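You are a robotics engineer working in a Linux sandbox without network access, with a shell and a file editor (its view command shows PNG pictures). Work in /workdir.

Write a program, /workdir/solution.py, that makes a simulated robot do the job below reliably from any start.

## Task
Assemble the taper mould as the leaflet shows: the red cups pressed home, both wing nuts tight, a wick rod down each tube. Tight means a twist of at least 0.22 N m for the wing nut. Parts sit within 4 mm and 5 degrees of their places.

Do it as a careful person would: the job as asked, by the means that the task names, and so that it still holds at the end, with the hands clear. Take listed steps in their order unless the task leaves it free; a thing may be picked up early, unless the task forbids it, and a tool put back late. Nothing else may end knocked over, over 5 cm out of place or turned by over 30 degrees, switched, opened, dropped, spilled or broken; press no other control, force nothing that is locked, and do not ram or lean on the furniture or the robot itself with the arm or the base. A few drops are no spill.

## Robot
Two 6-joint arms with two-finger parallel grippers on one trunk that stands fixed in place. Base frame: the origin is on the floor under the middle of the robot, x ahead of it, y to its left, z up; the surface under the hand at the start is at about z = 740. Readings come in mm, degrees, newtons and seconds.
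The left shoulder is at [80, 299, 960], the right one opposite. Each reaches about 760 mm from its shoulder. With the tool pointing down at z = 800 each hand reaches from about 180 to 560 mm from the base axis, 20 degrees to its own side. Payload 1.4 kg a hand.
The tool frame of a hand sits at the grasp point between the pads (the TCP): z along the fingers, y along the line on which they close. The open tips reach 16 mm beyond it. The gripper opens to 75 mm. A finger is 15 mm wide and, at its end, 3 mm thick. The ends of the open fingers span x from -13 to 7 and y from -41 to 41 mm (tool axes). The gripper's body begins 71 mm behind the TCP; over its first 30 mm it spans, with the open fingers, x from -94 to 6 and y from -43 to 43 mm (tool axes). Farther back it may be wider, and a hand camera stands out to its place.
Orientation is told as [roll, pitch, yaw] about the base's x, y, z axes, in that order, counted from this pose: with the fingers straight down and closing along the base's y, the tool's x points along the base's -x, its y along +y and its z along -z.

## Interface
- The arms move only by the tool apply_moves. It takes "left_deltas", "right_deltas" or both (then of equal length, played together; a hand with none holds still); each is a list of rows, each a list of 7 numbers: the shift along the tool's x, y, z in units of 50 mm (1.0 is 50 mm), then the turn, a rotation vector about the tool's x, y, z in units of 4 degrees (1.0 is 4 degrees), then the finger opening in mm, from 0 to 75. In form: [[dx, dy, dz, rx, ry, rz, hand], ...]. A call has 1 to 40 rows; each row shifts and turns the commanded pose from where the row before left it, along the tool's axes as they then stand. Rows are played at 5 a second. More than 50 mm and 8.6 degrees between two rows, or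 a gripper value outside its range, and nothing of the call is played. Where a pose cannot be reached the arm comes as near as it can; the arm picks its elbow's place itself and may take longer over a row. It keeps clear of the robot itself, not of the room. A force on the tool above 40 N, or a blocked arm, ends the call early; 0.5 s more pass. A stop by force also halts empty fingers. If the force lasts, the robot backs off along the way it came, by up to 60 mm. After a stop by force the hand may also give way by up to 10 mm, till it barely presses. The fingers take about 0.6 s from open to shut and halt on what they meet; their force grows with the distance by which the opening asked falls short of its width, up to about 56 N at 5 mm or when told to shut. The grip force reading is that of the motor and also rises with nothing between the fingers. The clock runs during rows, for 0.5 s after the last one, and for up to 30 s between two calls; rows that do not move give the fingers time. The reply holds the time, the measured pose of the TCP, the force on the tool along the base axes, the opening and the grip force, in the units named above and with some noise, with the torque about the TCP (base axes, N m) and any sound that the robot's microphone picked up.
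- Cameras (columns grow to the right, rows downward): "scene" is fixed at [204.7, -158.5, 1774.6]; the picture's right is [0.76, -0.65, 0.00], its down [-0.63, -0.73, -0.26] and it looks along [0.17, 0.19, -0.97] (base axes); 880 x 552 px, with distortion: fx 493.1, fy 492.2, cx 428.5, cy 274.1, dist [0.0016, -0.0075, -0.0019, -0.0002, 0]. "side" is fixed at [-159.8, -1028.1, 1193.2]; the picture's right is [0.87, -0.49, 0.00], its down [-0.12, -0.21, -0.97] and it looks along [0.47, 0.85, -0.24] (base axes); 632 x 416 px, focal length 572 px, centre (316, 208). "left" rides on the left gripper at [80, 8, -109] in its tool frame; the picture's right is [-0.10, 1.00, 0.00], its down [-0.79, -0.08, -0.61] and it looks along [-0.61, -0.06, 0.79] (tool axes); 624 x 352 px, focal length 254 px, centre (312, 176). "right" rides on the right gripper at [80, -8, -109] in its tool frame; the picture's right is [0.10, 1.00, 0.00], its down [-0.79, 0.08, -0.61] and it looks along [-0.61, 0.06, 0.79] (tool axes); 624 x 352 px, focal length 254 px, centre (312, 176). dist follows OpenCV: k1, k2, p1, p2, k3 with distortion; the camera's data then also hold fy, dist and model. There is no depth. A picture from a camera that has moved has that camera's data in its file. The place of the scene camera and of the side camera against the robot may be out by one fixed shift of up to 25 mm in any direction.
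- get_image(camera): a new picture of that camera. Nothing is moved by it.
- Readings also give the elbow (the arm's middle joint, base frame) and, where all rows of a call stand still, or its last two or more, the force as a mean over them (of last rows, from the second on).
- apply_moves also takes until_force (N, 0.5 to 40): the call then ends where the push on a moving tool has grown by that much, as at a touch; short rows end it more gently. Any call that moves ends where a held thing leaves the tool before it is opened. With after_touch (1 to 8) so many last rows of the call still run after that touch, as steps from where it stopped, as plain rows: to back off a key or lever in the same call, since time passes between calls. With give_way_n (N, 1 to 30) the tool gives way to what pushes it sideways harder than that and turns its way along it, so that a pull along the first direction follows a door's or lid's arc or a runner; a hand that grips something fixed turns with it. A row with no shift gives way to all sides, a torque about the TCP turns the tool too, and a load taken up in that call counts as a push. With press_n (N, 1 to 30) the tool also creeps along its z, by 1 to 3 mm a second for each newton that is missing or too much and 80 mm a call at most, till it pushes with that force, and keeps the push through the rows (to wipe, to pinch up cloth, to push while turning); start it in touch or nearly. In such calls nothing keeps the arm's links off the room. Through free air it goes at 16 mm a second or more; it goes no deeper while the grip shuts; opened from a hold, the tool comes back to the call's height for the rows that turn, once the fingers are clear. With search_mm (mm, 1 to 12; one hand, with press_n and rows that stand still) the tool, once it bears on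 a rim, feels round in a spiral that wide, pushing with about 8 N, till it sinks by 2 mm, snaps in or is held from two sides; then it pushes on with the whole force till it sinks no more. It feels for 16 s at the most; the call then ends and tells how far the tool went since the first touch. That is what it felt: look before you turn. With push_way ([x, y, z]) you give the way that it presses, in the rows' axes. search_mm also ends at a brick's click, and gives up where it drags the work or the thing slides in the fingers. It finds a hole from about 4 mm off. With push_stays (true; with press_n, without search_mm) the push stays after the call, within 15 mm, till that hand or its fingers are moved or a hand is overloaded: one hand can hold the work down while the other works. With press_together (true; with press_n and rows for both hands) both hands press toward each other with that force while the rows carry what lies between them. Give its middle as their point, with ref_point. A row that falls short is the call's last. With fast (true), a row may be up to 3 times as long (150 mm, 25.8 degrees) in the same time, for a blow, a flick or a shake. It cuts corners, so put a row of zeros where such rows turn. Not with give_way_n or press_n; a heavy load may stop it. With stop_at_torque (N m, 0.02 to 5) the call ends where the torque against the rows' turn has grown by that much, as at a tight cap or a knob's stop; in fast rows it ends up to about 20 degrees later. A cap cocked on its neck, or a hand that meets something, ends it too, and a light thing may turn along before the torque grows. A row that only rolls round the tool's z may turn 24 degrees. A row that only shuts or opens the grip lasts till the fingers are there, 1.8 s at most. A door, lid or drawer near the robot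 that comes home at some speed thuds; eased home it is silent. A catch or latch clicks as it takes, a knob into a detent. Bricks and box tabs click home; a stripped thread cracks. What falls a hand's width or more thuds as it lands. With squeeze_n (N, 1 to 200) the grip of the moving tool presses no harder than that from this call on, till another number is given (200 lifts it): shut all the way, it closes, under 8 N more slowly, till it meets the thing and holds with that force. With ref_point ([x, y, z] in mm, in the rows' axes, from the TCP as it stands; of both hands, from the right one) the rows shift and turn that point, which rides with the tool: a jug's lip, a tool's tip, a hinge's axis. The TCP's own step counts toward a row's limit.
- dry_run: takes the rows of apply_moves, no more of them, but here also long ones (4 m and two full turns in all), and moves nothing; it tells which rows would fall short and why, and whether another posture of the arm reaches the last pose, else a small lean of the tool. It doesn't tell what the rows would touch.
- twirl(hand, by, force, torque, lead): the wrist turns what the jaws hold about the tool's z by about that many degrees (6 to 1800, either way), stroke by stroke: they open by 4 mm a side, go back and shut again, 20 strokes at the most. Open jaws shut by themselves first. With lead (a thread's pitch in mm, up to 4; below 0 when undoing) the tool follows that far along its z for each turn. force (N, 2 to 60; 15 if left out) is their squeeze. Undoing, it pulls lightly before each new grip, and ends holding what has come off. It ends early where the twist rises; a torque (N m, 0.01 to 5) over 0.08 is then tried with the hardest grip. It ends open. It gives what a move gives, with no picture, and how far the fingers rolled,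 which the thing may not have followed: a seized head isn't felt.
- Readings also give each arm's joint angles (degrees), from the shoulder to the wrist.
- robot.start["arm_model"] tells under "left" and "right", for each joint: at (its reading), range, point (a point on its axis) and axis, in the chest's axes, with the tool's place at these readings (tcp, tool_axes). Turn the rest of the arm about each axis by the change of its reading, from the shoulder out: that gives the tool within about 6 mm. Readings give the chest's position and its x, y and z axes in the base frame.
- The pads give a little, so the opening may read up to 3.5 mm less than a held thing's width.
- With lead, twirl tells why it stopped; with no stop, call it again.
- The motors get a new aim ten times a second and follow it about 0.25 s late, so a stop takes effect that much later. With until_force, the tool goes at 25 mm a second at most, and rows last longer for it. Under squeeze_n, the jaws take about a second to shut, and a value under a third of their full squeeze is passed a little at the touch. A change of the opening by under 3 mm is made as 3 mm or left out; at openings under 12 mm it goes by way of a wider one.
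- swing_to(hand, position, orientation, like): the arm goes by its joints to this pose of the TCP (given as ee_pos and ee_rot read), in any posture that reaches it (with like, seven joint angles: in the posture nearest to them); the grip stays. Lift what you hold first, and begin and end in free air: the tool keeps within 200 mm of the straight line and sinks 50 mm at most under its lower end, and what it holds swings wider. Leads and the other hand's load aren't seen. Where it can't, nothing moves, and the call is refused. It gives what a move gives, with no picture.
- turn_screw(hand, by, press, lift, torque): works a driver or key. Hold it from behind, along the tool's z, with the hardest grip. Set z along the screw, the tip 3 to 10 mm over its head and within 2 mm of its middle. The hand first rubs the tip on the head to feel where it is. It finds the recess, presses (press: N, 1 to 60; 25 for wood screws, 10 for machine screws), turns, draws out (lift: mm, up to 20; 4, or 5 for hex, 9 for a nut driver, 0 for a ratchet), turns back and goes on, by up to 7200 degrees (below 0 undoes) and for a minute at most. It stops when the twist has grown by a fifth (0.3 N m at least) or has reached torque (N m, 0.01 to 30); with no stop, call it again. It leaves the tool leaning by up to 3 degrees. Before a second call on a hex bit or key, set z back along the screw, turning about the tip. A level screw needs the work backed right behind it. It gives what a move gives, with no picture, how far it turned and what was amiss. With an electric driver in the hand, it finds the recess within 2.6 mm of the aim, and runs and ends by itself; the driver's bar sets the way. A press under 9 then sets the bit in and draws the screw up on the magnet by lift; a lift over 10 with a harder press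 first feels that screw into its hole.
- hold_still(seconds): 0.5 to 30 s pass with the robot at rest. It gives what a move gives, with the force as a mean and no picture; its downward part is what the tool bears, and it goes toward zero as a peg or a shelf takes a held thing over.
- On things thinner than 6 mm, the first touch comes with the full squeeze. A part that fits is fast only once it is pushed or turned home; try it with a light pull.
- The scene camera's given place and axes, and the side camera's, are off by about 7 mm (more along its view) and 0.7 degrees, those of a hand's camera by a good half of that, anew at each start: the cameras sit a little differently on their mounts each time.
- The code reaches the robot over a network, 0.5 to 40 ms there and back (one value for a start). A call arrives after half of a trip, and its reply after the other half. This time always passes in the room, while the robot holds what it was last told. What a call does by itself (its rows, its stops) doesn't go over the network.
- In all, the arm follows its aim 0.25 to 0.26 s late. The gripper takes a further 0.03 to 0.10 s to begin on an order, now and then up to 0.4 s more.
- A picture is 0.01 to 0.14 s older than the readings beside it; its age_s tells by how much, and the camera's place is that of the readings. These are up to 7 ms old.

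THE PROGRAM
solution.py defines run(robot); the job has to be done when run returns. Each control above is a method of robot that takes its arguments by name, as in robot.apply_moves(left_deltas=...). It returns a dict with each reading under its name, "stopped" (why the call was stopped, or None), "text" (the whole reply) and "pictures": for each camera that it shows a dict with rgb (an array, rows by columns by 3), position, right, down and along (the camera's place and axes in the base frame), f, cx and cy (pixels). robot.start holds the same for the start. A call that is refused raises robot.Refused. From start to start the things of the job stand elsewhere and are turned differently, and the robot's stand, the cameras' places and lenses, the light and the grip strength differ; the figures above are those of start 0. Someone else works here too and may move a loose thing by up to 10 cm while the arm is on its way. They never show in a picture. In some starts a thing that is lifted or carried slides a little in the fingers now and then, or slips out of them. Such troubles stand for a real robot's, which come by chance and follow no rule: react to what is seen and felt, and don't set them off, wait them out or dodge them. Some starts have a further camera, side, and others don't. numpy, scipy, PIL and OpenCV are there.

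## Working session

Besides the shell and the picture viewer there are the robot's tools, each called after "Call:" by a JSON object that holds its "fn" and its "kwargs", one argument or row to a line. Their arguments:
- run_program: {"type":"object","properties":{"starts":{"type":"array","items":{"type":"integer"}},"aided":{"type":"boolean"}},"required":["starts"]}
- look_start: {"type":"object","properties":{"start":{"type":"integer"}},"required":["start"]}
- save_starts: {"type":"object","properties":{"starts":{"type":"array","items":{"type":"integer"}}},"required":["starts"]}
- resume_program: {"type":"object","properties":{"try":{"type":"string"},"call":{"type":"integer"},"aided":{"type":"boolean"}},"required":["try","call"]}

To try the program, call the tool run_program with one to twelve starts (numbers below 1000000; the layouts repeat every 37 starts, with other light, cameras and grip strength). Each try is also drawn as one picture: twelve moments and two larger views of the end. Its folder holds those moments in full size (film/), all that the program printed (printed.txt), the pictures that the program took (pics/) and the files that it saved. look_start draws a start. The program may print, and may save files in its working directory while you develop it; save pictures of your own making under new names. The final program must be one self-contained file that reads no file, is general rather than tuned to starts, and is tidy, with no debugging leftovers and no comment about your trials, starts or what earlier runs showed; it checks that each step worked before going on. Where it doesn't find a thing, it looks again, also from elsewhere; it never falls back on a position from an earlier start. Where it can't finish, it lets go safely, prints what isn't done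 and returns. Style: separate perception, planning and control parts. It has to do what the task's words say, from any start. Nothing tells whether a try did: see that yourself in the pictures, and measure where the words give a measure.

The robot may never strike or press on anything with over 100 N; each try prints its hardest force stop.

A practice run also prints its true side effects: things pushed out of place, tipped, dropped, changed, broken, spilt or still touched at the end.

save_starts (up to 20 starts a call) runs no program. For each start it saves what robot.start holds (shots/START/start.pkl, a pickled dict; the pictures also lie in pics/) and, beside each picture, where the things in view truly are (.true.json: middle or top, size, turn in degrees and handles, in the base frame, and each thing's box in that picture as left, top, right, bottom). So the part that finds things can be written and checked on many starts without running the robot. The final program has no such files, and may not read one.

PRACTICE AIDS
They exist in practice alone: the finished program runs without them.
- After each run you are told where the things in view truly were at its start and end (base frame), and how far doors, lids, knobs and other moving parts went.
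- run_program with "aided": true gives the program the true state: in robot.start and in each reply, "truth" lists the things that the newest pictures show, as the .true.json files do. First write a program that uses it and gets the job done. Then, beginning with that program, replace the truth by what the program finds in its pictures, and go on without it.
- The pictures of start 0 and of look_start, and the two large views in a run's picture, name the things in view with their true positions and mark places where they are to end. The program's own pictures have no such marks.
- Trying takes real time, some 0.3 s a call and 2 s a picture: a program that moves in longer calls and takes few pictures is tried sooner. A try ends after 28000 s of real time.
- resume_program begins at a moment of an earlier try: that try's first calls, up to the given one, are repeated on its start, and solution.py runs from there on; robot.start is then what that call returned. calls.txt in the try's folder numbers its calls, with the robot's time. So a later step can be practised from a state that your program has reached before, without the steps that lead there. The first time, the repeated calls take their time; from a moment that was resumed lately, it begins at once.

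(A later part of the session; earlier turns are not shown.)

```bash
cd /workdir; cat dev/src/p_job.py
```

```text
# ======================================================================================================
# The job
# ======================================================================================================

# Where each hand looks first, for the left one: the TCP's place, then the tool's tilt and roll in degrees.
SURVEY = (((-60, 260, 960), 0, 0), ((-20, 300, 960), 0, -90), ((-20, 300, 950), 5, 80), ((-40, 60, 950), 10, 0),
          ((-20, 60, 940), 15, -60), ((-60, 0, 930), 25, 50), ((-40, 150, 920), 0, 10))
SEARCH_POINTS = np.stack(grid([-160, 0, 150, 280], [-450, -225, 0, 225, 450], [MAT_TOP]), 1)
CLOSE_LOOKS = [175, 220, 290]
PARDONED = {CUP: 1, TUBE: 1, PLATE: 0, NUT: 1, ROD: 3}  # how often a grip may fail before a new one is preferred


class Job:
    def __init__(self, robot, board):
        self.robot, self.board, self.random = robot, board, np.random.default_rng(0)
        self.workspace = Workspace(self.board, self.random)
        arms = {side: Arm(robot, side, self.board, self.random) for side in SIDES}
        self.planner = Planner(self.workspace, {side: arm.model for side, arm in arms.items()})
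        self.hands = {side: Hand(arm, self.workspace, self.planner) for side, arm in arms.items()}
        self.unsurveyed = list(SIDES)

    def hand(self, side):
        """The hand of a side, with the other one out of its way."""
        for other in self.hands.values():
            if other.arm.side != side:
                other.park()
        return self.hands[side]

    def overview(self):
        for hand in self.hands.values():
            hand.park()
        view = View(self.robot.get_image(camera="scene")["pictures"]["scene"], invert(self.board))
        for hand in self.hands.values():
            arm = hand.arm
            view.hide(link_pieces(arm.model.shoulder(), chain(arm.model.true_joints(arm.joints))[0]), 4)
            view.hide([carry(arm.tool, piece) for piece in hand_pieces(arm.width) + camera_pieces(arm.model.seat())], 4)
        view.camera = fit_camera([view], board_edges, view.camera, spread(20, 1.5), (10, 6, 3, 3)).frame
        if self.workspace.prepare(view, "scene"):
            self.workspace.take_in(view)

    def survey(self, side):
        hand, mirror = self.hand(side), SIDES[side]
        model = hand.arm.model
        for place, tilt, roll in SURVEY:
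            place = np.array(place) * (1, mirror, 1)
            x, y, _ = place - pos(model.shoulder())
            rotation = about(EZ, np.arctan2(y, x)) @ about(EY, -tilt * DEG) @ about(EZ, mirror * roll * DEG)
            hand.travel(raised(model, model.solve(pose(rotation @ FINGERS_DOWN, place))[0]), WIDE_OPEN)
            hand.observe()

    def inspect(self, point, poorness, distances, but=None):
        """Looks at a point from the best side that a hand can get to, and gives the view."""
        side, joints = self.planner.viewpoint(point, poorness, self.workspace.screens(but), distances)
        if side is None:
            return None
        hand = self.hand(side)
        hand.travel(joints, WIDE_OPEN)
        return hand.observe()

    def examine(self, part):
        """Takes a close look at a part from some other side."""
        way = unit(EZ + 0.7 * heading(self.random.uniform(0, 2 * np.pi)))
        return self.inspect(part.middle, lambda ways: 6 * (1 - ways @ way), CLOSE_LOOKS, part)

    def search(self, kind):
        """Looks for the missing parts of a kind: from high above, where one was last, then all over the table."""
        workspace = self.workspace
        last, workspace.sought = workspace.lost.pop(kind, MAT_TOP * EZ) * (1, 1, 0) + MAT_TOP * EZ, kind
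        self.overview()
        for point in [last, *SEARCH_POINTS[np.argsort(norm(SEARCH_POINTS - last))]]:
            workspace.clearest(kind)
            if not workspace.missing(kind):
                break
            way = unit(EZ + 0.3 * heading(self.random.uniform(0, 2 * np.pi)))
            self.inspect(point, lambda ways: 12 * (1 - ways @ way), [270, 330])
        workspace.lost.pop(kind, None)
        workspace.sought = None

    def fetch(self, kind):
        """Takes the part of a kind that is easiest to go on with; a rod that has fallen comes first."""
        for other in KINDS:
            due = other in self.workspace.lost or (other is kind and not self.workspace.loose(kind))
            if due and self.workspace.missing(other):
                self.search(other)
        if not self.workspace.free_places(kind) or self.workspace.slack():
            return
        parts = self.workspace.clearest(kind)
        if not parts:
            raise Interrupted(f"a {kind.name} is nowhere to be seen")
        fallen = [part for part in parts if kind is ROD and not stands(part, ROD)]
        taking = self.planner.plan_taking(fallen) if fallen else Taking()
        if not np.isfinite(taking.cost) and len(fallen) < len(parts):
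            taking = self.planner.plan_taking([part for part in parts if part not in fallen])
        if not np.isfinite(taking.cost):
            self.examine(parts[self.random.integers(len(parts))])
            raise Interrupted(f"no way to take a {kind.name}")
        part = taking.part
        if kind is CUP and part.assurance < 0.5 and part.tilt > 20 * DEG:
            self.inspect(part.middle, lambda ways: 12 * (1 - abs(ways @ axis_of(part.frame))), CLOSE_LOOKS, part)
        else:
            self.hand(taking.side).take(taking)

    def put(self, hand):
        """Puts a held part into its place, or down for a new grip if it has to be or if this grip fails."""
        side, part = hand.arm.side, hand.part
        handicap = 4 * REGRIP_COST * max(hand.failures - PARDONED[part.kind], 0)
        putting = self.planner.plan_putting(side, part, hand.grip, handicap) if hand.failures < HOPELESS else Putting()
        if not np.isfinite(putting.cost):
            hand.put_down(self.planner.plan_riddance(side, part, hand.grip))
        elif putting.place is None:
            hand.put_down(putting)
        else:
            hand.insert(putting)

    def press(self, cup):
        taking = self.planner.plan_pressing(self.workspace.mounted(TUBE).get(cup.place, cup))
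        if not np.isfinite(taking.cost):
            raise Interrupted("no way to press the cup")
        self.hand(taking.side).press(taking, cup)

    def tighten(self, nut):
        turning = self.planner.plan_turning(nut)
        if not np.isfinite(turning.cost):
            raise Interrupted("no way to turn the nut")
        NutTurner(self.hand(turning.side), nut, turning).run()

    def take_out(self, part):
        """Takes a rod that only waits in a tube, or a part that sits awry."""
        part.fast = False
        taking = self.planner.plan_taking([part])
        if not np.isfinite(taking.cost):
            raise Interrupted(f"no way to take the {part.kind.name} out")
        self.hand(taking.side).take(taking)

    def step(self, kind):
        """Does the next thing for a kind of part."""
        holders, slack = [hand for hand in self.hands.values() if hand.part], self.workspace.slack()
        unchecked = [part for part in self.workspace.mounted(kind).values() if not part.checked]
        awry = [part for part in unchecked if part.doubts > 1]
        if self.unsurveyed:
            self.survey(self.unsurveyed[0])
            del self.unsurveyed[0]
        elif holders:
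            self.put(holders[0])
        elif awry:
            self.take_out(awry[0])
        elif unchecked:
            self.workspace.confirm(unchecked[0], self.examine(unchecked[0]))
        elif slack:
            {CUP: self.press, NUT: self.tighten, ROD: self.take_out}[slack[0].kind](slack[0])
        else:
            self.fetch(kind)

    def left(self, kind):
        """How many parts of a kind are still to do."""
        return kind.count - sum(part.checked and not part.slack for part in self.workspace.mounted(kind).values())

    def recover(self, kind):
        """Gets clear after a mishap. One with the guide plate may have upset the tubes."""
        for hand in self.hands.values():
            if not hand.parked:
                hand.recover()
        for tube in self.workspace.mounted(TUBE).values():
            tube.checked &= kind is not PLATE

    def work(self):
        """Mounts the parts in the leaflet's order, till all are in or one kind has taken too many tries."""
        steps, mishaps = Counter(), Counter()
        while kind := next(filter(self.left, ORDER), None):
            if steps[kind] > 40 + 20 * kind.count or mishaps[kind] > 20 + 6 * kind.count:
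                return
            steps[kind] += 1
            try:
                self.step(kind)
            except Interrupted as mishap:
                print(f"Trying again: {mishap}.")
                mishaps[kind] += 1
                self.recover(kind)

    def begin(self):
        for hand in self.hands.values():
            hand.arm.anchor()
        self.overview()

    def end(self):
        """Leaves the hands empty and clear of the work."""
        for hand in sorted(self.hands.values(), key=lambda hand: hand.part is None):
            for _ in range(3):
                try:
                    if hand.part:
                        hand.put_down(self.planner.plan_riddance(hand.arm.side, hand.part, hand.grip))
                    hand.park()
                except Interrupted:
                    hand.recover()


def look_for_board(robot):
    for camera in ("scene", "scene", "left", "right"):
        board = find_board(robot.get_image(camera=camera)["pictures"][camera])
        if board is not None:
            return board
    return None


def run(robot):
    board = look_for_board(robot)
    if board is None:
        print("Nothing is done: the board with the mould is nowhere to be seen.")
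        return
    job = Job(robot, board)
    try:
        job.begin()
        job.work()
    finally:
        job.end()
    undone = [f"{job.left(kind)} x {kind.name}" for kind in ORDER if job.left(kind)]
    print("Not done: " + ", ".join(undone) if undone else "The mould is assembled.")
```

```bash
cd /workdir; cat dev/src/f_parts.py
```

```text
# ======================================================================================================
# Perception: the parts
# ======================================================================================================

WORK_AREA, SEARCH_AREA = np.array([(-250, -480), (250, 480)]), np.array([(-290, -600), (350, 600)])
LEAFLET = corners((-2, -210, 0), (4, 210, 297))
TUBE_RIM, CUP_BORE = 11.1, 13.3
WIRE = np.outer(np.arange(-18, -102, -3.0), EZ)


def mat_colour(view):
    """The mat's log colour in this view; None if too little of it shows."""
    points, signs = colour_marks()
    points = points[(signs > 0) & view.shows(points)]
    return np.median(np.log(view.sample(view.rgb, view.project(points)) + 12.0), 0) if len(points) > 25 else None


def likeness(view, colour):
    """For each pixel, from -50 to 100, how well it, set against the mat, has the colour of a kind of part."""
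    if not view.likenesses:
        tints = cv2.GaussianBlur(np.log(view.rgb + np.float32(12)), (0, 0), 0.7) - np.float32(view.mat_colour)
        red, yellow, light = tints[..., 0] - tints[..., 1], tints[..., 1] - tints[..., 2], tints[..., 2]
        metal = np.min([(light - 0.25) / 2, 0.34 - red, 0.05 - yellow, 0.3 + yellow], 0)
        brass = np.minimum(yellow - 0.33, 0.75 - red)
        margins = {RED: red - 0.66, BRASS: brass, BLUE: -0.3 - yellow, BRIGHT: metal,
                   MIRROR: np.min([0.42 - red, 0.11 - yellow, 0.3 + yellow], 0)}
        view.likenesses = {key: np.clip(margin * 1500, -50, 100).astype(np.int8) for key, margin in margins.items()}
    return view.likenesses[colour]


def find_leaflet(view):
    """The leaflet that leans behind the board, as a list of pieces."""
    x, y, yaw = grid(np.arange(175, 280, 5.0), np.arange(-200, 201, 8.0), np.arange(-16, 17, 4) * DEG)
    frames = pose(about(EZ, yaw) @ about(EY, 25 * DEG), np.c_[x, y, np.full(len(x), TABLE_TOP)])
    along, up = grid(np.r_[-230, -218, np.linspace(-202, 202, 13), 218, 230], [-20, -8, 8, 20, 50, 80])
    points = carry(frames, np.c_[np.minimum(up, 0), along, np.maximum(up, 0)])
    signs = np.where((abs(along) < 210) & (up > 0), 1, -1)
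    scores = (view.sample(likeness(view, BRIGHT), view.project(points)) > 0) * view.shows(points) @ signs
    return [carry(frames[scores.argmax()], LEAFLET)] if scores.max() > 0.3 * (signs > 0).sum() else []


def ground(points):
    """The height of what a part would lie on at these points."""
    height = np.full(points.shape[:-1], TABLE_TOP, np.float32)
    x, y = points[..., 0], points[..., 1]
    for low, high in bounds([BOARD, BASE, BLOCK, RACK] + RESTS):
        if x.max() > low[0] and x.min() < high[0] and y.max() > low[1] and y.min() < high[1]:
            inset = np.minimum(np.minimum(x - low[0], high[0] - x), np.minimum(y - low[1], high[1] - y))
            height = np.maximum(height, np.minimum(high[2], low[2] + 40 * (inset - 1.5)))
    return height


def lowered(kind, frames):
    """The poses, raised or lowered till the part touches the ground."""
    points = carry(frames, kind.wires)
    return shifted(frames, (ground(points) - points[..., 2]).max(-1)[..., None] * EZ)


def level_around(kind, middle):
    ring = middle + (kind.radius + 4) * heading(np.arange(12) * np.pi / 6)
    return np.ptp(ground(np.r_[ring, (ring + middle) / 2])) < 1


class Patch:
    """The part of a picture round a place, in coarse cells, for trying many poses of a part at once."""

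    def __init__(self, view, kind, middle, screens):
        self.view, self.kind = view, kind
        self.side = 2 * int((1.2 * kind.radius + 10) / kind.grain)
        self.cell = kind.grain * view.scale(middle)
        self.origin = view.project(middle) - self.cell * self.side / 2
        pixels = self.origin + self.cell * (np.stack(grid(*[np.arange(self.side)] * 2), 1) + 0.5)
        points = pos(view.camera) + view.ray(pixels) * view.depth(middle)
        near = screens[(screens[:, 0] < points.max(0) + 250).all(1) & (screens[:, 1] > points.min(0) - 250).all(1)]
        self.open = (view.shows_pixels(pixels) & ~view.behind(points, near)).astype(np.float32)
        values = view.sample(likeness(view, MIRROR if kind is TUBE else kind.colour), pixels) / np.float32(100)
        if kind is TUBE:
            light = np.log(view.sample(view.rgb, pixels)[:, 2] + np.float32(12)).reshape(self.side, -1)
            ridge = cv2.morphologyEx(light, cv2.MORPH_TOPHAT, cv2.getStructuringElement(cv2.MORPH_ELLIPSE, (13, 13)))
            values = np.clip(np.minimum(values, 8 * (ridge.ravel() - 0.2)), -0.5, 1)
        self.values = values * self.open
        self.weight = np.clip(self.cell / 2, 0.2, 2)

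    def covered(self, frames, points):
        to_camera = (invert(self.view.camera) @ frames).astype(np.float32)
        seen = carry(to_camera, points)
        shift = self.view.centre - self.origin + self.view.lens_shift_at(self.origin)
        cells = (seen[..., :2] / np.maximum(seen[..., 2:], 1) * np.float32(self.view.focal / self.cell)
                 + np.float32(shift / self.cell))
        cells = np.clip(cells, 0, self.side - 1).astype(np.int32)
        covered = np.zeros((len(frames), self.side ** 2), np.float32)
        covered[np.arange(len(frames))[:, None], cells[..., 0] * self.side + cells[..., 1]] = 1
        return covered

    def scores(self, frames):
        batches = np.array_split(frames, len(frames) // 100 + 1)
        return np.concatenate([self.covered(batch, self.kind.skin) @ self.values for batch in batches])

    def evidence(self, frame):
        """The share of the part that is in sight, and the share of that which has the part's colour."""
        covered = self.covered(frame[None], self.kind.skin)[0]
        inner, outer = (cv2.dilate(covered.reshape(self.side, -1), np.ones((n, n))).ravel() for n in (5, 9))
        filled, spilt = (cells @ (self.values > 0.34) / max(cells @ self.open, 1) for cells in (covered, outer - inner))
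        return covered @ self.open / covered.sum(), filled - spilt * (2 if self.kind is TUBE else 0.5)


def rim_evidence(view, centres, screens=None, axes=np.eye(3)):
    """For tube rims at these centres: the share in sight, and how well a thin bright ring shows there."""
    spokes = heading(np.arange(16) * np.pi / 8) @ axes.T
    light = view.cue(BRIGHT)
    rings = [centres[:, None] + radius * spokes for radius in (TUBE_RIM, TUBE_RIM - 4, TUBE_RIM + 4)]
    rim, inner, outer = (cv2.remap(light, view.project(ring).astype(np.float32), None, cv2.INTER_LINEAR)
                         for ring in rings)
    seen = view.shows(rings[0]) & view.shows(rings[2]) & (unit(pos(view.camera) - rings[0]) @ axes[:, 2] > 0.5)
    if screens is not None:
        seen &= ~view.behind(rings[0].reshape(-1, 3), screens).reshape(seen.shape)
    ridge = np.clip((rim - np.maximum(inner, outer)) / 0.2, -0.5, 1)
    ridge[view.sample(likeness(view, RED), view.project(rings[0])) > 0] = 0
    return seen.mean(1), 1.2 * (ridge * seen).sum(1) / np.maximum(seen.sum(1), 1)


def wire_evidence(view, frames):
    """For poses of a rod: how many mm of its wire are in sight, and along how many a thin brass line shows."""
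    points, brass = carry(frames, WIRE), view.cue(BRASS, 0.7)
    pixels, scales = view.project(points), view.scale(points)
    steps = np.gradient(pixels, axis=-2)
    across = unit(steps[..., ::-1] * (1, -1) + 1e-9) * (2 * scales + 2)[..., None]
    left, middle, right = (view.sample(brass, pixels + side * across) for side in (-1, 0, 1))
    lengths = norm(steps) / scales * view.shows(points)
    return lengths.sum(-1), (lengths * np.clip((middle - np.maximum(left, right)) / 0.15, 0, 1)).sum(-1)


def standing_tubes(view):
    """Poses at which a view shows the rim of a tube that stands on the mat, the clearest first."""
    top = MAT_TOP + 82
    light = view.cue(BRIGHT)
    ridges = (cv2.morphologyEx(light, cv2.MORPH_TOPHAT, np.ones((3 + 2 * int(2 * view.scale(top * EZ)),) * 2)) > 0.15)
    x, y = grid(np.arange(-170, 190, 1.5), np.arange(-400, 400, 1.5))
    floor, shape = np.c_[x, y, np.full(len(x), top)], (len(np.unique(x)), -1)
    marked = (view.sample(ridges, view.project(floor)) & view.shows(floor)).reshape(shape).astype(np.float32)
    ring = (abs(norm(np.stack(np.mgrid[-9:10, -9:10], -1)) * 1.5 - TUBE_RIM) < 1.0).astype(np.float32)
    votes = cv2.filter2D(marked, -1, ring / ring.sum()).ravel()
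    centres = floor[np.argsort(-votes)[:min(4000, (votes > 0.25).sum())]]
    frames = []
    if len(centres):
        share, quality = rim_evidence(view, centres)
        quality = quality * (share > 0.75)
        while quality.max() > 0.5 and len(frames) < 8:
            best = centres[quality.argmax()]
            frames.append(pose(position=best - 41 * EZ))
            quality[norm(centres - best) < 20] = 0
    return frames


def racked_rod(x, yaw=np.pi / 2):
    return pose(about(EZ, yaw), (x, RACK[:, 1].mean(), MAT_TOP - ROD.vertices[:, 2].min()))


def resting_plate():
    return pose(about(EZ, np.pi / 2), np.concatenate(RESTS).mean(0) * (1, 0, 0) + (RESTS[0][:, 2].max() + 4) * EZ)


def standing_rods(view):
    """The poses that suit a view best for rods in the holes of the rack."""
    frames = []
    for x in RACK_HOLES:
        turned = racked_rod(x, np.arange(0, 180, 10) * DEG)
        if view.shows(pos(turned[0])):
            frames.append(turned[Patch(view, ROD, pos(turned[0]), FIXED_SCREENS).scores(turned).argmax()])
    return frames


def stands(part, kind):
    return part.kind is kind and part.tilt < 25 * DEG


def evidence(view, part, screens):
    """How much of a part a view should show, and how well it does show it there (both from 0 to 1)."""
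    if view.depth(part.middle) < 50 or norm(view.project(part.middle) - view.centre) > norm(view.size):
        return 0.0, 0.0
    findings = [] if stands(part, TUBE) else [Patch(view, part.kind, part.middle, screens).evidence(part.frame)]
    if part.kind is TUBE:
        end = part.frame @ pose(about(EX, np.pi * (axis_of(part.frame) @ (pos(view.camera) - part.middle) < 0)))
        x, y = grid(*[np.arange(-2, 2.1, 1.0)] * 2)
        share, quality = rim_evidence(view, carry(end, np.c_[x, y, np.full(len(x), 41)]), screens, rot(end))
        findings.append((share.mean(), quality.max()))
    return max(findings, key=lambda finding: finding[1] * (finding[0] > 0.5))


def blobs(view, kind, known, area):
    """The middle pixels of the patches of a kind's colour that no known piece explains, the largest first."""
    mask = view.paint(((likeness(view, kind.colour) > 0) & (view.free > 0)).astype(np.uint8), known, 0, 2)
    if view.scale(MAT_TOP * EZ + pos(view.camera) * (1, 1, 0)) > 0.8:
        mask = cv2.morphologyEx(mask, cv2.MORPH_OPEN, np.ones((3, 3)))
    _, _, stats, pixels = cv2.connectedComponentsWithStats(mask)
    places = view.at_height(pixels, MAT_TOP + 10)
    sizes = stats[:, cv2.CC_STAT_AREA] / view.scale(places) ** 2 / (len(kind.skin) * (0.7 * kind.grain) ** 2 / 4)
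    inside = ((places[:, :2] > area[0]) & (places[:, :2] < area[1])).all(1)
    order = [i for i in np.argsort(-np.minimum(sizes, 1)) if i and inside[i] and 0.12 < sizes[i] < 6]
    return pixels[order[:8]]


def attitudes(kind, rests, any_way):
    """Orientations to try for a part: as it rests on level ground, or leaning in any way."""
    yaws = about(EZ, np.arange(0, 360, 15 if kind is not PLATE else 5) * DEG)
    resting = np.concatenate([yaws @ swing(up, EZ) for up in rests])
    if not any_way:
        return resting
    yaw, tilt, spin = grid(np.arange(0, 360, 24) * DEG, np.arange(25, 160, 22) * DEG,
                           np.arange(0, 1 if kind.round else 180, 22.5) * DEG)
    return np.r_[resting, about(EZ, yaw) @ about(EX, tilt) @ about(EZ, spin)]


def nearest_rest(kind, frames):
    """For each pose, the direction that would point up if the part settled, in the board's frame."""
    ups = rot(frames)[..., 2, :]
    rests = np.r_[kind.rests, np.array(kind.rests) * (-1, -1, 1 if kind in (NUT, ROD) else -1)]
    rests = rests + 0 * ups[..., None, :]
    if kind.round:
        rests[..., 1, :] = unit(ups * (1, 1, 0) + 1e-6 * EX)
    nearest = np.take_along_axis(rests, (rests * ups[..., None, :]).sum(-1).argmax(-1)[..., None, None], -2)
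    return (rot(frames) @ np.swapaxes(nearest, -1, -2))[..., 0]


def unrest(kind, frames):
    return angle_between(nearest_rest(kind, frames), EZ)


def levelled(kind, frame):
    middle, rotation = carry(frame, kind.middle), swing(nearest_rest(kind, frame), EZ) @ rot(frame)
    return pose(rotation, middle - rotation @ kind.middle)


def hollowness(view, frames):
    """For the end of a cup that faces the camera: how much darker it is inside its rim, and how well it shows.

    The latter is negative where that end is the one that should be closed.
    """
    facing = (unit(pos(view.camera) - pos(frames)) * axis_of(frames)).sum(-1)
    end = 15 * np.sign(facing)[:, None, None] * axis_of(frames)[:, None]
    spokes = heading(np.arange(16) * np.pi / 8)
    rim, bore = (carry(frames, ring) + end for ring in (14.3 * spokes, np.r_[10.5 * spokes, 6 * spokes[::2]]))
    seen = (view.shows(rim) & (view.sample(likeness(view, RED), view.project(rim)) > 0)).mean(1)
    rim, bore = (np.log(view.sample(view.rgb, view.project(ring))[..., 0] + 12.0) for ring in (rim, bore))
    step = np.percentile(rim, 30, axis=1) - np.percentile(bore, 15, axis=1)
    return np.clip(step / 0.5, 0, 1), np.sign(facing) * np.clip((abs(facing) - 0.25) / 0.3, 0, 1) * seen ** 2


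def onto_ray(kind, rotations, eye, ray):
    """The poses with these orientations in which a part touches the ground and has its middle on a ray."""
    frames = lowered(kind, pose(rotations, eye + ray * (MAT_TOP + 5 - eye[2]) / ray[2]))
    for _ in range(2):
        middles = carry(frames, kind.middle)
        frames = lowered(kind, shifted(frames, eye + ray * ((middles[:, 2] - eye[2]) / ray[2])[:, None] - middles))
    return frames


def search_rod(views, eye, ray, screens):
    """The pose of a fallen rod with its flag on a ray. The wire tells which way it lies or leans."""
    def rate_wires(frames):
        findings = [wire_evidence(view, frames) for view in views]
        return sum(patch.weight * (found - 0.3 * sought) for patch, (sought, found) in zip(patches, findings))

    def rate(frames):
        scores = rate_wires(frames) + sum(patch.weight * patch.scores(frames) for patch in patches) / 2
        ends = carry(frames, ROD.body), carry(frames, WIRE)
        airborne = sum((points[..., 2] - ground(points)).min(-1) for points in ends)
        return scores - abs(scores) * 0.02 * np.clip(airborne - 3, 0, 10)

    def rods(yaw, tilt, spin):
        return onto_ray(ROD, about(EZ, yaw * DEG) @ about(EX, tilt * DEG) @ about(EZ, spin * DEG), eye, ray)

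    patches = [Patch(view, ROD, pos(rods(*np.array([[0], [90], [0]]))[0]), screens) for view in views]
    angles = np.stack(grid(np.arange(0, 360, 2.0), np.arange(66, 140, 4.0), (0, 90)))
    angles = angles[:, np.argsort(-rate_wires(rods(*angles)))[:60]]
    for steps in (grid([0], [0], range(0, 180, 30)), grid((-1, 0, 1), (-2, 0, 2), (-15, 0, 15))):
        angles = (angles[:, :, None] + np.array(steps)[:, None]).reshape(3, -1)
        angles = angles[:, np.argsort(-rate(rods(*angles)))[:12]]
    return rods(*angles)[0]


def search_pose(kind, views, eye, ray, screens, random, rests=None):
    """The pose, on the ground and near a ray, at which a part suits the colours in the views best.

    With rests, only poses in which one of these directions of the part points up are tried.
    """
    def rate(frames):
        scores = sum(patch.weight * patch.scores(frames) for patch in patches)
        for patch in patches * (kind is CUP):
            step, shown = hollowness(patch.view, frames)
            scores += 20 * patch.weight * step * np.maximum(shown, 0) * (axis_of(frames)[:, 2] > 0.5)
        middles = carry(frames, kind.middle)
        unlikely = 0.08 * np.minimum(unrest(kind, frames) / (12 * DEG), 1) + 0.01 * (middles[:, 2] - ground(middles))
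        return scores - abs(scores) * unlikely

    if kind is ROD:
        return search_rod(views, eye, ray, screens)
    rough = eye + ray * (MAT_TOP + 5 - eye[2]) / ray[2]
    any_way = rests is None and (kind is NUT or (kind is CUP and not level_around(kind, rough)))
    rests = kind.rests[kind is TUBE:] if rests is None else rests
    frames = onto_ray(kind, attitudes(kind, rests, any_way), eye, ray)
    middle = np.median(carry(frames, kind.middle), 0)
    patches = [Patch(view, kind, middle, screens) for view in views]
    scores = rate(frames)
    for size in (1.0, 0.8, 0.6, 0.4, 0.25):
        kept = np.argsort(-scores)[:int(4 + 20 * size ** 2)]
        parents = frames[np.resize(kept, 120)]
        steps = random.normal(size=(120, 6)) * size * np.r_[4, 4, 0, np.full(3, min(10, 220 / kind.radius) * DEG)]
        steps[:, 3:5] *= any_way * (random.random((120, 1)) < 0.6)
        children = nudged(parents, steps)
        children = shifted(children, steps[:, :3] + carry(parents, kind.middle) - carry(children, kind.middle))
        children = lowered(kind, children)
        frames, scores = np.r_[frames[kept], children], np.r_[scores[kept], rate(children)]
    return frames[scores.argmax()]


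def turn_top_up(part):
    """Makes the open end of a cup, or the upper end of a tube, its top."""
    votes = axis_of(part.frame)[2] + 0.1
    if part.kind is CUP:
        findings = [(*hollowness(view, part.frame[None]), view.scale(part.middle)) for view in part.views]
        seen = sum((2 * step[0] - 1) * shown[0] * scale ** 2 for step, shown, scale in findings)
        votes = 1e-3 * votes + (seen if abs(seen) > part.assurance else part.assurance)
        part.assurance = min(abs(votes), 1.0)
    part.frame = part.frame @ pose(about(EX, np.pi * (part.kind.round and votes < 0)))


def part_edges(view, kind, frame):
    """The edges that a part with this pose shows in a view."""
    pieces = [carry(frame, piece) for piece in kind.pieces]
    end = np.sign(axis_of(frame) @ (pos(view.camera) - pos(frame)))
    upper = frame if end > 0 else frame @ pose(about(EX, np.pi))
    facing = abs(unit(pos(view.camera) - carry(upper, kind.vertices[:, 2].max() * EZ)) @ axis_of(frame)) > 0.3
    edges = [silhouette_edges(view, pieces[:kind.stout], MIRROR if kind is TUBE else kind.colour)]
    if kind is CUP and end > 0 and facing:
        edges.append(moved_edges(frame, circle_edges(15 * EZ, CUP_BORE, HOLE_IN_WOOD)))
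    if kind is TUBE and facing:
        rims = np.r_[circle_edges(41 * EZ, 12, BRIGHT, 32), circle_edges(41 * EZ, 10.2, -np.array(BRIGHT), 32)]
        edges = edges * int(abs(axis_of(frame)[2]) < 0.5) + [moved_edges(upper, rims)]
    if kind is ROD and axis_of(frame)[2] < 0.9:
        edges.append(silhouette_edges(view, pieces[2:], BRASS, 5.0))
    if kind is PLATE:
        holes = [circle_edges((x, 0, 4), 13.3, DARK) for x in SOCKETS]
        edges.append(moved_edges(upper, np.concatenate(holes)))
    return np.concatenate(edges)


def fit_part(part, starts, doubt, screens, reaches=(5, 3, 2), squash=1.0):
    """The best fit of a part to the edges in its views, of those that begin at these poses."""
    def outline(view, frame):
        edges = part_edges(view, part.kind, frame)
        edges[:, 0, 1] *= squash
        return edges[~view.behind(edges[:, 0], screens)]

    fits = [fit_pose(part.views, outline, start, doubt, reaches) for start in starts]
    return max(fits, key=lambda fit: 3 * fit.found - fit.sought)


def fit_lying_tube(part, frames, screens):
    """Shifts a lying tube from these poses, along itself and across, to where its edges suit best.

    Its colour tells little, as it mirrors what lies round it.
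    """
    def best(frames, across, along):
        sides = unit(np.cross(axis_of(frames), EZ))
        starts = shifted(frames, along[:, None, None] * axis_of(frames) + across[:, None, None] * sides)
        starts = lowered(TUBE, starts.reshape(-1, 4, 4))
        return fit_part(part, starts, spread((5, 5, 0.3), (0.2, 0.2, 10)), screens, (9, 4, 2)).frame[None]

    frames = best(np.array(frames), *grid([-7, 0, 7], [-18, 0, 18]))
    frames = best(frames, *grid([0], np.arange(-30, 31, 6)))
    return best(frames, *grid([-4, 0, 4], [-4, 0, 4]))[0]


def aligned(kind, frame, like):
    """Of the poses that look the same for a kind of part, the nearest to another."""
    if kind.round and axis_of(frame) @ axis_of(like) < 0:
        frame = frame @ pose(about(EX, np.pi))
    if kind.round:
        return pose(swing(axis_of(like), axis_of(frame)) @ rot(like), pos(frame))
    return frame @ pose(about(EZ, np.pi * (frame[:3, 0] @ like[:3, 0] < 0)))


def outline_share(view, part, screens):
    """The share of a part's outline that a view shows about where it should be."""
    fit = fit_part(Part(part.kind, part.frame, [view]), [part.frame], spread((2, 2, 0.5), (1, 1, 4)), screens)
    return fit.found / max(fit.sought, 20)


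def fit_held(view, seat, kind, frame, opening):
    """The pose of a held part in the tool's frame. It is thought to be the given one, but may have slid or swung."""
    close = copy.copy(view)
    close.camera, close.free = seat, np.ones_like(view.free)
    part, screens = Part(kind, frame, [close]), bounds(finger_pieces(opening) + HAND_BODY)
    doubt, pads = spread((1.2, 0.6, 1.2), (1.0, 2.0, 1.0)), pose(position=(-1, 0, 8))
    squash = min((opening + 1) / np.ptp(CUP.vertices[:, 1]), 1) if kind is CUP else 1
    fit = fit_part(part, [frame], doubt, screens, (6, 3, 2), squash)
    steps = np.array([0] if kind is TUBE else [-1, 0, 1])  # a tube's rim tells too little of its distance
    x, z, swung = grid(4 * steps, 5 * steps, np.arange(-3, 4) * min(250 / kind.radius, 13) * DEG)
    slid = frame @ pose(position=np.outer(np.arange(-9, 10) * kind.radius / 12, EZ))
    for starts in [slid] * kind.round + [pads @ pose(about(EY, swung), np.c_[x, 0 * x, z]) @ invert(pads) @ frame]:
        if fit.share < 0.45:
            other = fit_part(part, starts, doubt, screens, (6, 3, 2), squash)
            fit = other if other.share > 0.55 and other.found > fit.found + 15 else fit
    return fit
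```

```bash
cd /workdir; cat dev/harness.py; cat dev/hv.py
```

```text
"""dev harness: logging, checkpoints, truth comparison"""
import gzip,sys,pickle,time,os,traceback,functools
sys.path.insert(0,'/workdir/dev')
import importlib.util,shutil
if not os.path.exists('mould.py') and os.getcwd()!='/workdir': shutil.copy('/workdir/dev/mould.py','mould_used.py')
import mould
from mould import *
cv2.setNumThreads(1)
np.set_printoptions(precision=1,suppress=True,linewidth=220)
NAME={'cup':CUP,'tube':TUBE,'nut':NUT,'rod':ROD,'plate':PLATE}
KN={k.name:k for k in KINDS}
Kind.__reduce__=lambda self:(kind_named,(self.name,))
def kind_named(n): return KN[n]
class St: cap=3000; calls=0; t=0; truth=[]; base=None; log=None; rec=[]; nv=0; job=None
def log(*a):
    if St.log is None: St.log=open('log.txt','w')
    print(f'{St.calls:4d} {St.t:4.0f}',*a,file=St.log,flush=True)
class Spy:
    def __init__(s,r): s.r=r; s.start=r.start; s.Refused=r.Refused; s.note(r.start)
    def note(s,rep):
        St.t=rep.get('t',St.t) or St.t
        T=rep.get('truth')
        if T is not None and St.base is not None:
            T=T['things'] if isinstance(T,dict) else T
            St.truth=[(next((k for n,k in NAME.items() if n in t['name']),None),np.array(t['centre'])-St.base,t['yaw'],t['tilt']) for t in T]
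    def __getattr__(s,n):
        if n=='r': raise AttributeError
        f=getattr(s.r,n)
        def g(**k):
            rep=f(**k); St.calls+=1; s.note(rep)
            snd=[l for l in rep['text'].split('\n') if l.startswith('heard')]
            snd+=[l[:150] for l in rep['text'].split('\n') if 'reach' in l or 'short' in l]
            if St.t>St.cap: raise RuntimeError('time cap')
            if snd or rep.get('stopped'): log('   !!',rep.get('stopped') or '',*snd)
            return rep
        return g
    def __reduce__(s): return (int,(0,))
def centre(kind,frame): V=kind.vertices; return carry(frame,(V.min(0)+V.max(0))/2)
def vs_truth(kind,frame):
    c=centre(kind,frame); L=[t for t in St.truth if t[0] is kind]
    s=f'{kind.name.split()[-1]} {c} tilt {angle_between(axis_of(frame),EZ)/DEG:.0f}'
    if L:
        t=min(L,key=lambda t:norm(t[1]-c))
        if norm(t[1]-c)<40: s+=f' err {c-t[1]} ttilt {t[3]} tyaw {t[2]:.0f}'
    return s
def state(a):
    return f'tcp {pos(a.tool)} sl {slant(a.tool)/DEG:.0f} F {a.force} M {(a.moment*100).round().astype(int)} w {a.width} g {a.grip_force:.0f}'
def safe(f,*a,**k):
    try: f(*a,**k)
    except Exception as e: log('LOGERR',repr(e))
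def wrap(cls,name,after=None,before=None):
    if not hasattr(cls,name): return
    f=getattr(cls,name)
    @functools.wraps(f)
    def g(self,*a,**k):
        if before: safe(before,self,*a,**k)
        t0=time.process_time(); r=f(self,*a,**k); St.cpu=time.process_time()-t0
        if after: safe(after,self,r,*a,**k)
        return r
    setattr(cls,name,g)
def held(h): return ' held '+vs_truth(h.part.kind,h.arm.tool@invert(h.grip)) if h.part else ''
def after_observe(h,v,*a,**k):
    if v is None: log('  LOOK FAILED'); return
    f=getattr(v,'fit',None); s=f'  look{St.nv} {h.arm.side[0]} '+(f'{f.found}/{f.sought} s{f.surprise:.0f} m{pos(v.camera@invert(h.arm.model.seat()))-pos(h.arm.tool)}' if f else '')+f' cpu{St.cpu:.1f}'
    if h.part and hasattr(v,'held'): s+=f' hf {v.held.found}/{v.held.sought} s{v.held.surprise:.0f} d{difference(v.held.frame,invert(h.grip))/[1,1,1,DEG,DEG,DEG]}'+held(h)
    log(s+' n='+''.join(str(len(h.workspace.loose(k))) for k in(CUP,TUBE,PLATE,NUT,ROD)))
    os.makedirs('views',exist_ok=True)
    w=copy.copy(v); w.likenesses={}; w.rgb=cv2.imencode('.png',v.rgb)[1]; w.free=cv2.imencode('.png',v.free)[1]
    w.side,w.width,w.seat,w.tool,w.truth=h.arm.side,h.arm.width,h.arm.model.seat(),h.arm.tool,St.truth
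    w.hold=(h.part.kind,h.grip) if h.part else None; w.parts=[(p.kind,p.frame,p.place) for p in h.workspace.parts]
    pickle.dump(w,open(f'views/{St.nv:03d}.pkl','wb')); St.nv+=1
def load_view(path):
    w=pickle.load(open(path,'rb')); w.rgb=cv2.imdecode(w.rgb,1); w.free=cv2.imdecode(w.free,0); return w
def after_play(a,r,*x,**k): St.rec.append((St.calls,St.t,a.side,a.command,a.joints,a.bias.copy(),a.force,a.moment,a.width,a.tool))
def checkpoint(job,*a,**k):
    if not St.ck: return
    os.makedirs('ck',exist_ok=True)
    for h in job.hands.values(): h.arm.reply={k:v for k,v in h.arm.reply.items() if k!='pictures'}
    with gzip.open(f'ck/{St.calls}.pkl','wb',compresslevel=1) as f: f.write(pickle.dumps((job,St.calls,St.base)))
    log('checkpoint',St.calls)
St.ck=True
View.__getstate__=lambda v:{**v.__dict__,'likenesses':{}}
def load_ck(path):
    b=open(path,'rb').read(); job,c,base=pickle.loads(gzip.decompress(b) if b[:2]==b'\x1f\x8b' else b); W=job.workspace
    if not hasattr(job.planner,'used_rests'):
        job.planner.used_rests=[]
        for h in job.hands.values(): h.place=None; h.failures=0; h.arm.sounds=''
        for p in W.parts: p.fast=p.__dict__.get('tight',False) or (p.kind is CUP and p.place is not None)
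    if not hasattr(W,'lost'): W.lost={}; W.held=next((h.part for h in job.hands.values() if h.part),None); job.unsurveyed=[]
    if not hasattr(W,'sought'): W.sought=None
    for p in W.parts:
        if 'checked' not in p.__dict__ and p.place is not None: p.checked=True; p.fast=p.fast or p.kind is ROD
    return job,c,base
def go(job,begin=False,kinds=ORDER):
    try:
        if begin: job.begin()
        mould.ORDER=tuple(kinds); job.work(); done=not any(job.left(k) for k in kinds); job.end(); log('DONE' if done else 'NOT DONE'); print('done',done)
    except Exception as e:
        log(traceback.format_exc()); print(repr(e))
    inventory(job); finish()
def resume(robot,path):
    job,St.calls,St.base=load_ck(path); job.robot=Spy(robot)
    for h in job.hands.values(): h.arm.robot=job.robot
    return job
def finish(): pickle.dump(St.rec,open('rec.pkl','wb')); log('cpu',round(time.process_time()))
def install():
    wrap(Hand,'observe',after_observe); wrap(Arm,'play',after_play)
    wrap(Arm,'settle',lambda a,r,g,p=(0,0,0),**k:log('  settled',carry(a.tool,p)-carry(g,p),state(a)))
    wrap(Arm,'sink',lambda a,r,g,p=(0,0,0),*x,**k:log('  sunk',carry(a.tool,p)-carry(g,p),state(a)))
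    wrap(Hand,'grasp',lambda h,r,p:log(' took',state(h.arm)),lambda h,p:log('TAKE',p.side,vs_truth(p.part.kind,p.part.frame),f'cost {p.cost:.1f} slant {slant(p.tool)/DEG:.0f} open {p.opening:.0f}'))
    wrap(Planner,'revised',lambda P,r,p:log('  revised',vs_truth(p.part.kind,p.part.frame)))
    wrap(Planner,'plan_taking',lambda P,r,*a,**k:log(f'planned cpu{St.cpu:.1f} {r.cost:.1f}'))
    wrap(Planner,'plan_putting',lambda P,r,s,p,g,*a:log(f' PUT {r.place}{"" if r.for_good else "w"} cost {r.cost:.1f} cpu{St.cpu:.1f}',*( (pos(r.goal),f'slant {slant(r.goal@g)/DEG:.0f}') if r.goal is not None else ())))
    wrap(Planner,'plan_riddance',lambda P,r,s,p,g:log(f' RIDDANCE cost {r.cost:.1f}',pos(r.goal),f'slant {slant(r.goal@g)/DEG:.0f}'))
    wrap(Hand,'holds_back',lambda h,r,g:log('  holds back',r,state(h.arm)))
    wrap(Hand,'press_home',lambda h,r,*a,**k:log('  pressed',state(h.arm)))
    wrap(Hand,'stir',lambda h,r,g,rad:log('  stirred',rad,f'{h.height_over(g):.1f}',state(h.arm)))
    wrap(Job,'inspect',lambda j,r,p,*a,**k:log(' inspected',p))
    wrap(Workspace,'_shown_in_place',lambda W,r,p,v:log(f'  confirm {p.kind.name} yaw {yaw_of(p.frame)/DEG:.0f} ev '+' '.join('%.2f'%x for x in r),vs_truth(p.kind,p.frame)) if p in W.parts or min(r)>.4 else None)
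    wrap(Arm,'push',lambda a,r,f,*x,**k:log('  pushed',f,state(a)))
    def conf(W,r,p,v):
        if hasattr(p,'check'):
            (sh,q),f=p.check; log(f'  confirm {p.kind.name} yaw {yaw_of(f.frame)/DEG:.0f} ev {sh:.2f} {q:.2f} fit {f.found}/{f.sought} d{difference(f.frame,p.frame)/[1,1,1,DEG,DEG,DEG]}',vs_truth(p.kind,p.frame))
    wrap(Workspace,'lose',None,lambda W,p:log('  LOSE',vs_truth(p.kind,p.frame)))
    wrap(Job,'search',lambda j,r,k:log(' searched',k.name,'missing',j.workspace.missing(k)),lambda j,k:log('SEARCH',k.name))
    wrap(Planner,'plan_turning',lambda P,r,n:log(f'TURN {r.side} lean {r.lean/DEG:.0f} cost {r.cost:.1f}'))
    wrap(NutTurner,'stroke',lambda t,r,s:log('  stroke',r,f'roll {t.roll/DEG:.0f} yaw {yaw_of(t.nut.frame)/DEG:.0f}',vs_truth(NUT,t.nut.frame),f'tcpz {pos(t.arm.tool)[2]:.1f}'))
    wrap(NutTurner,'wrench',lambda t,r:log('  wrenched',r,state(t.arm)),lambda t:log('  wrench',state(t.arm)))
    wrap(Job,'step',lambda j,r,k:checkpoint(j)); wrap(Job,'recover',lambda j,r,k:checkpoint(j))
    mould.print=lambda *a:log('INTERR' if 'again' in str(a[0]) else 'SAYS',*a)
    wrap(Hand,'let_go',lambda h,r,*a,**k:log('  let go',vs_truth(r.kind,r.frame),state(h.arm)))
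def spy(robot):
    T=robot.start.get('truth')
    if T is not None:
        T=T['things'] if isinstance(T,dict) else T
        c=[t for t in T if t['name']=='guide plate'][0]['centre']; St.base=np.array([c[0]-127,c[1],0.])
    return Spy(robot)
def inventory(job):
    for p in job.workspace.parts: log('   *',p.place,vs_truth(p.kind,p.frame))
"""show held views: hv.py run n n n"""
from harness import *
def heldview(w,fit=True,scale=2):
    im=cv2.resize(w.rgb,None,fx=scale,fy=scale,interpolation=cv2.INTER_CUBIC)
    if w.hold:
        kind,grip=w.hold; c=copy.copy(w); c.camera=w.seat
        e=part_edges(c,kind,invert(grip)); e=e[~c.behind(e[:,0],bounds(finger_pieces(w.width)+HAND_BODY))]
        for a in ((c.project(e[:,0])+.5)*scale).astype(int): cv2.circle(im,tuple(a.tolist()),1,(0,255,255),-1)
    return im
def grid_sheet(ims,n,name='/workdir/tmp/a.png'):
    ims=list(ims)
    while len(ims)%n: ims.append(ims[0]*0)
    cv2.imwrite(name,np.vstack([np.hstack(ims[i:i+n]) for i in range(0,len(ims),n)])[...,::-1])
if __name__=='__main__':
    ims=[]
    for a in sys.argv[1:]:
        if not a.isdigit(): run=a; continue
        w=load_view(f'/workdir/runs/{run}/views/{int(a):03d}.pkl'); im=heldview(w)[160:560,424:824].copy(); cv2.putText(im,a,(2,14),0,.5,(255,255,0)); ims.append(im)
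    grid_sheet(ims,min(4,len(ims)))
```

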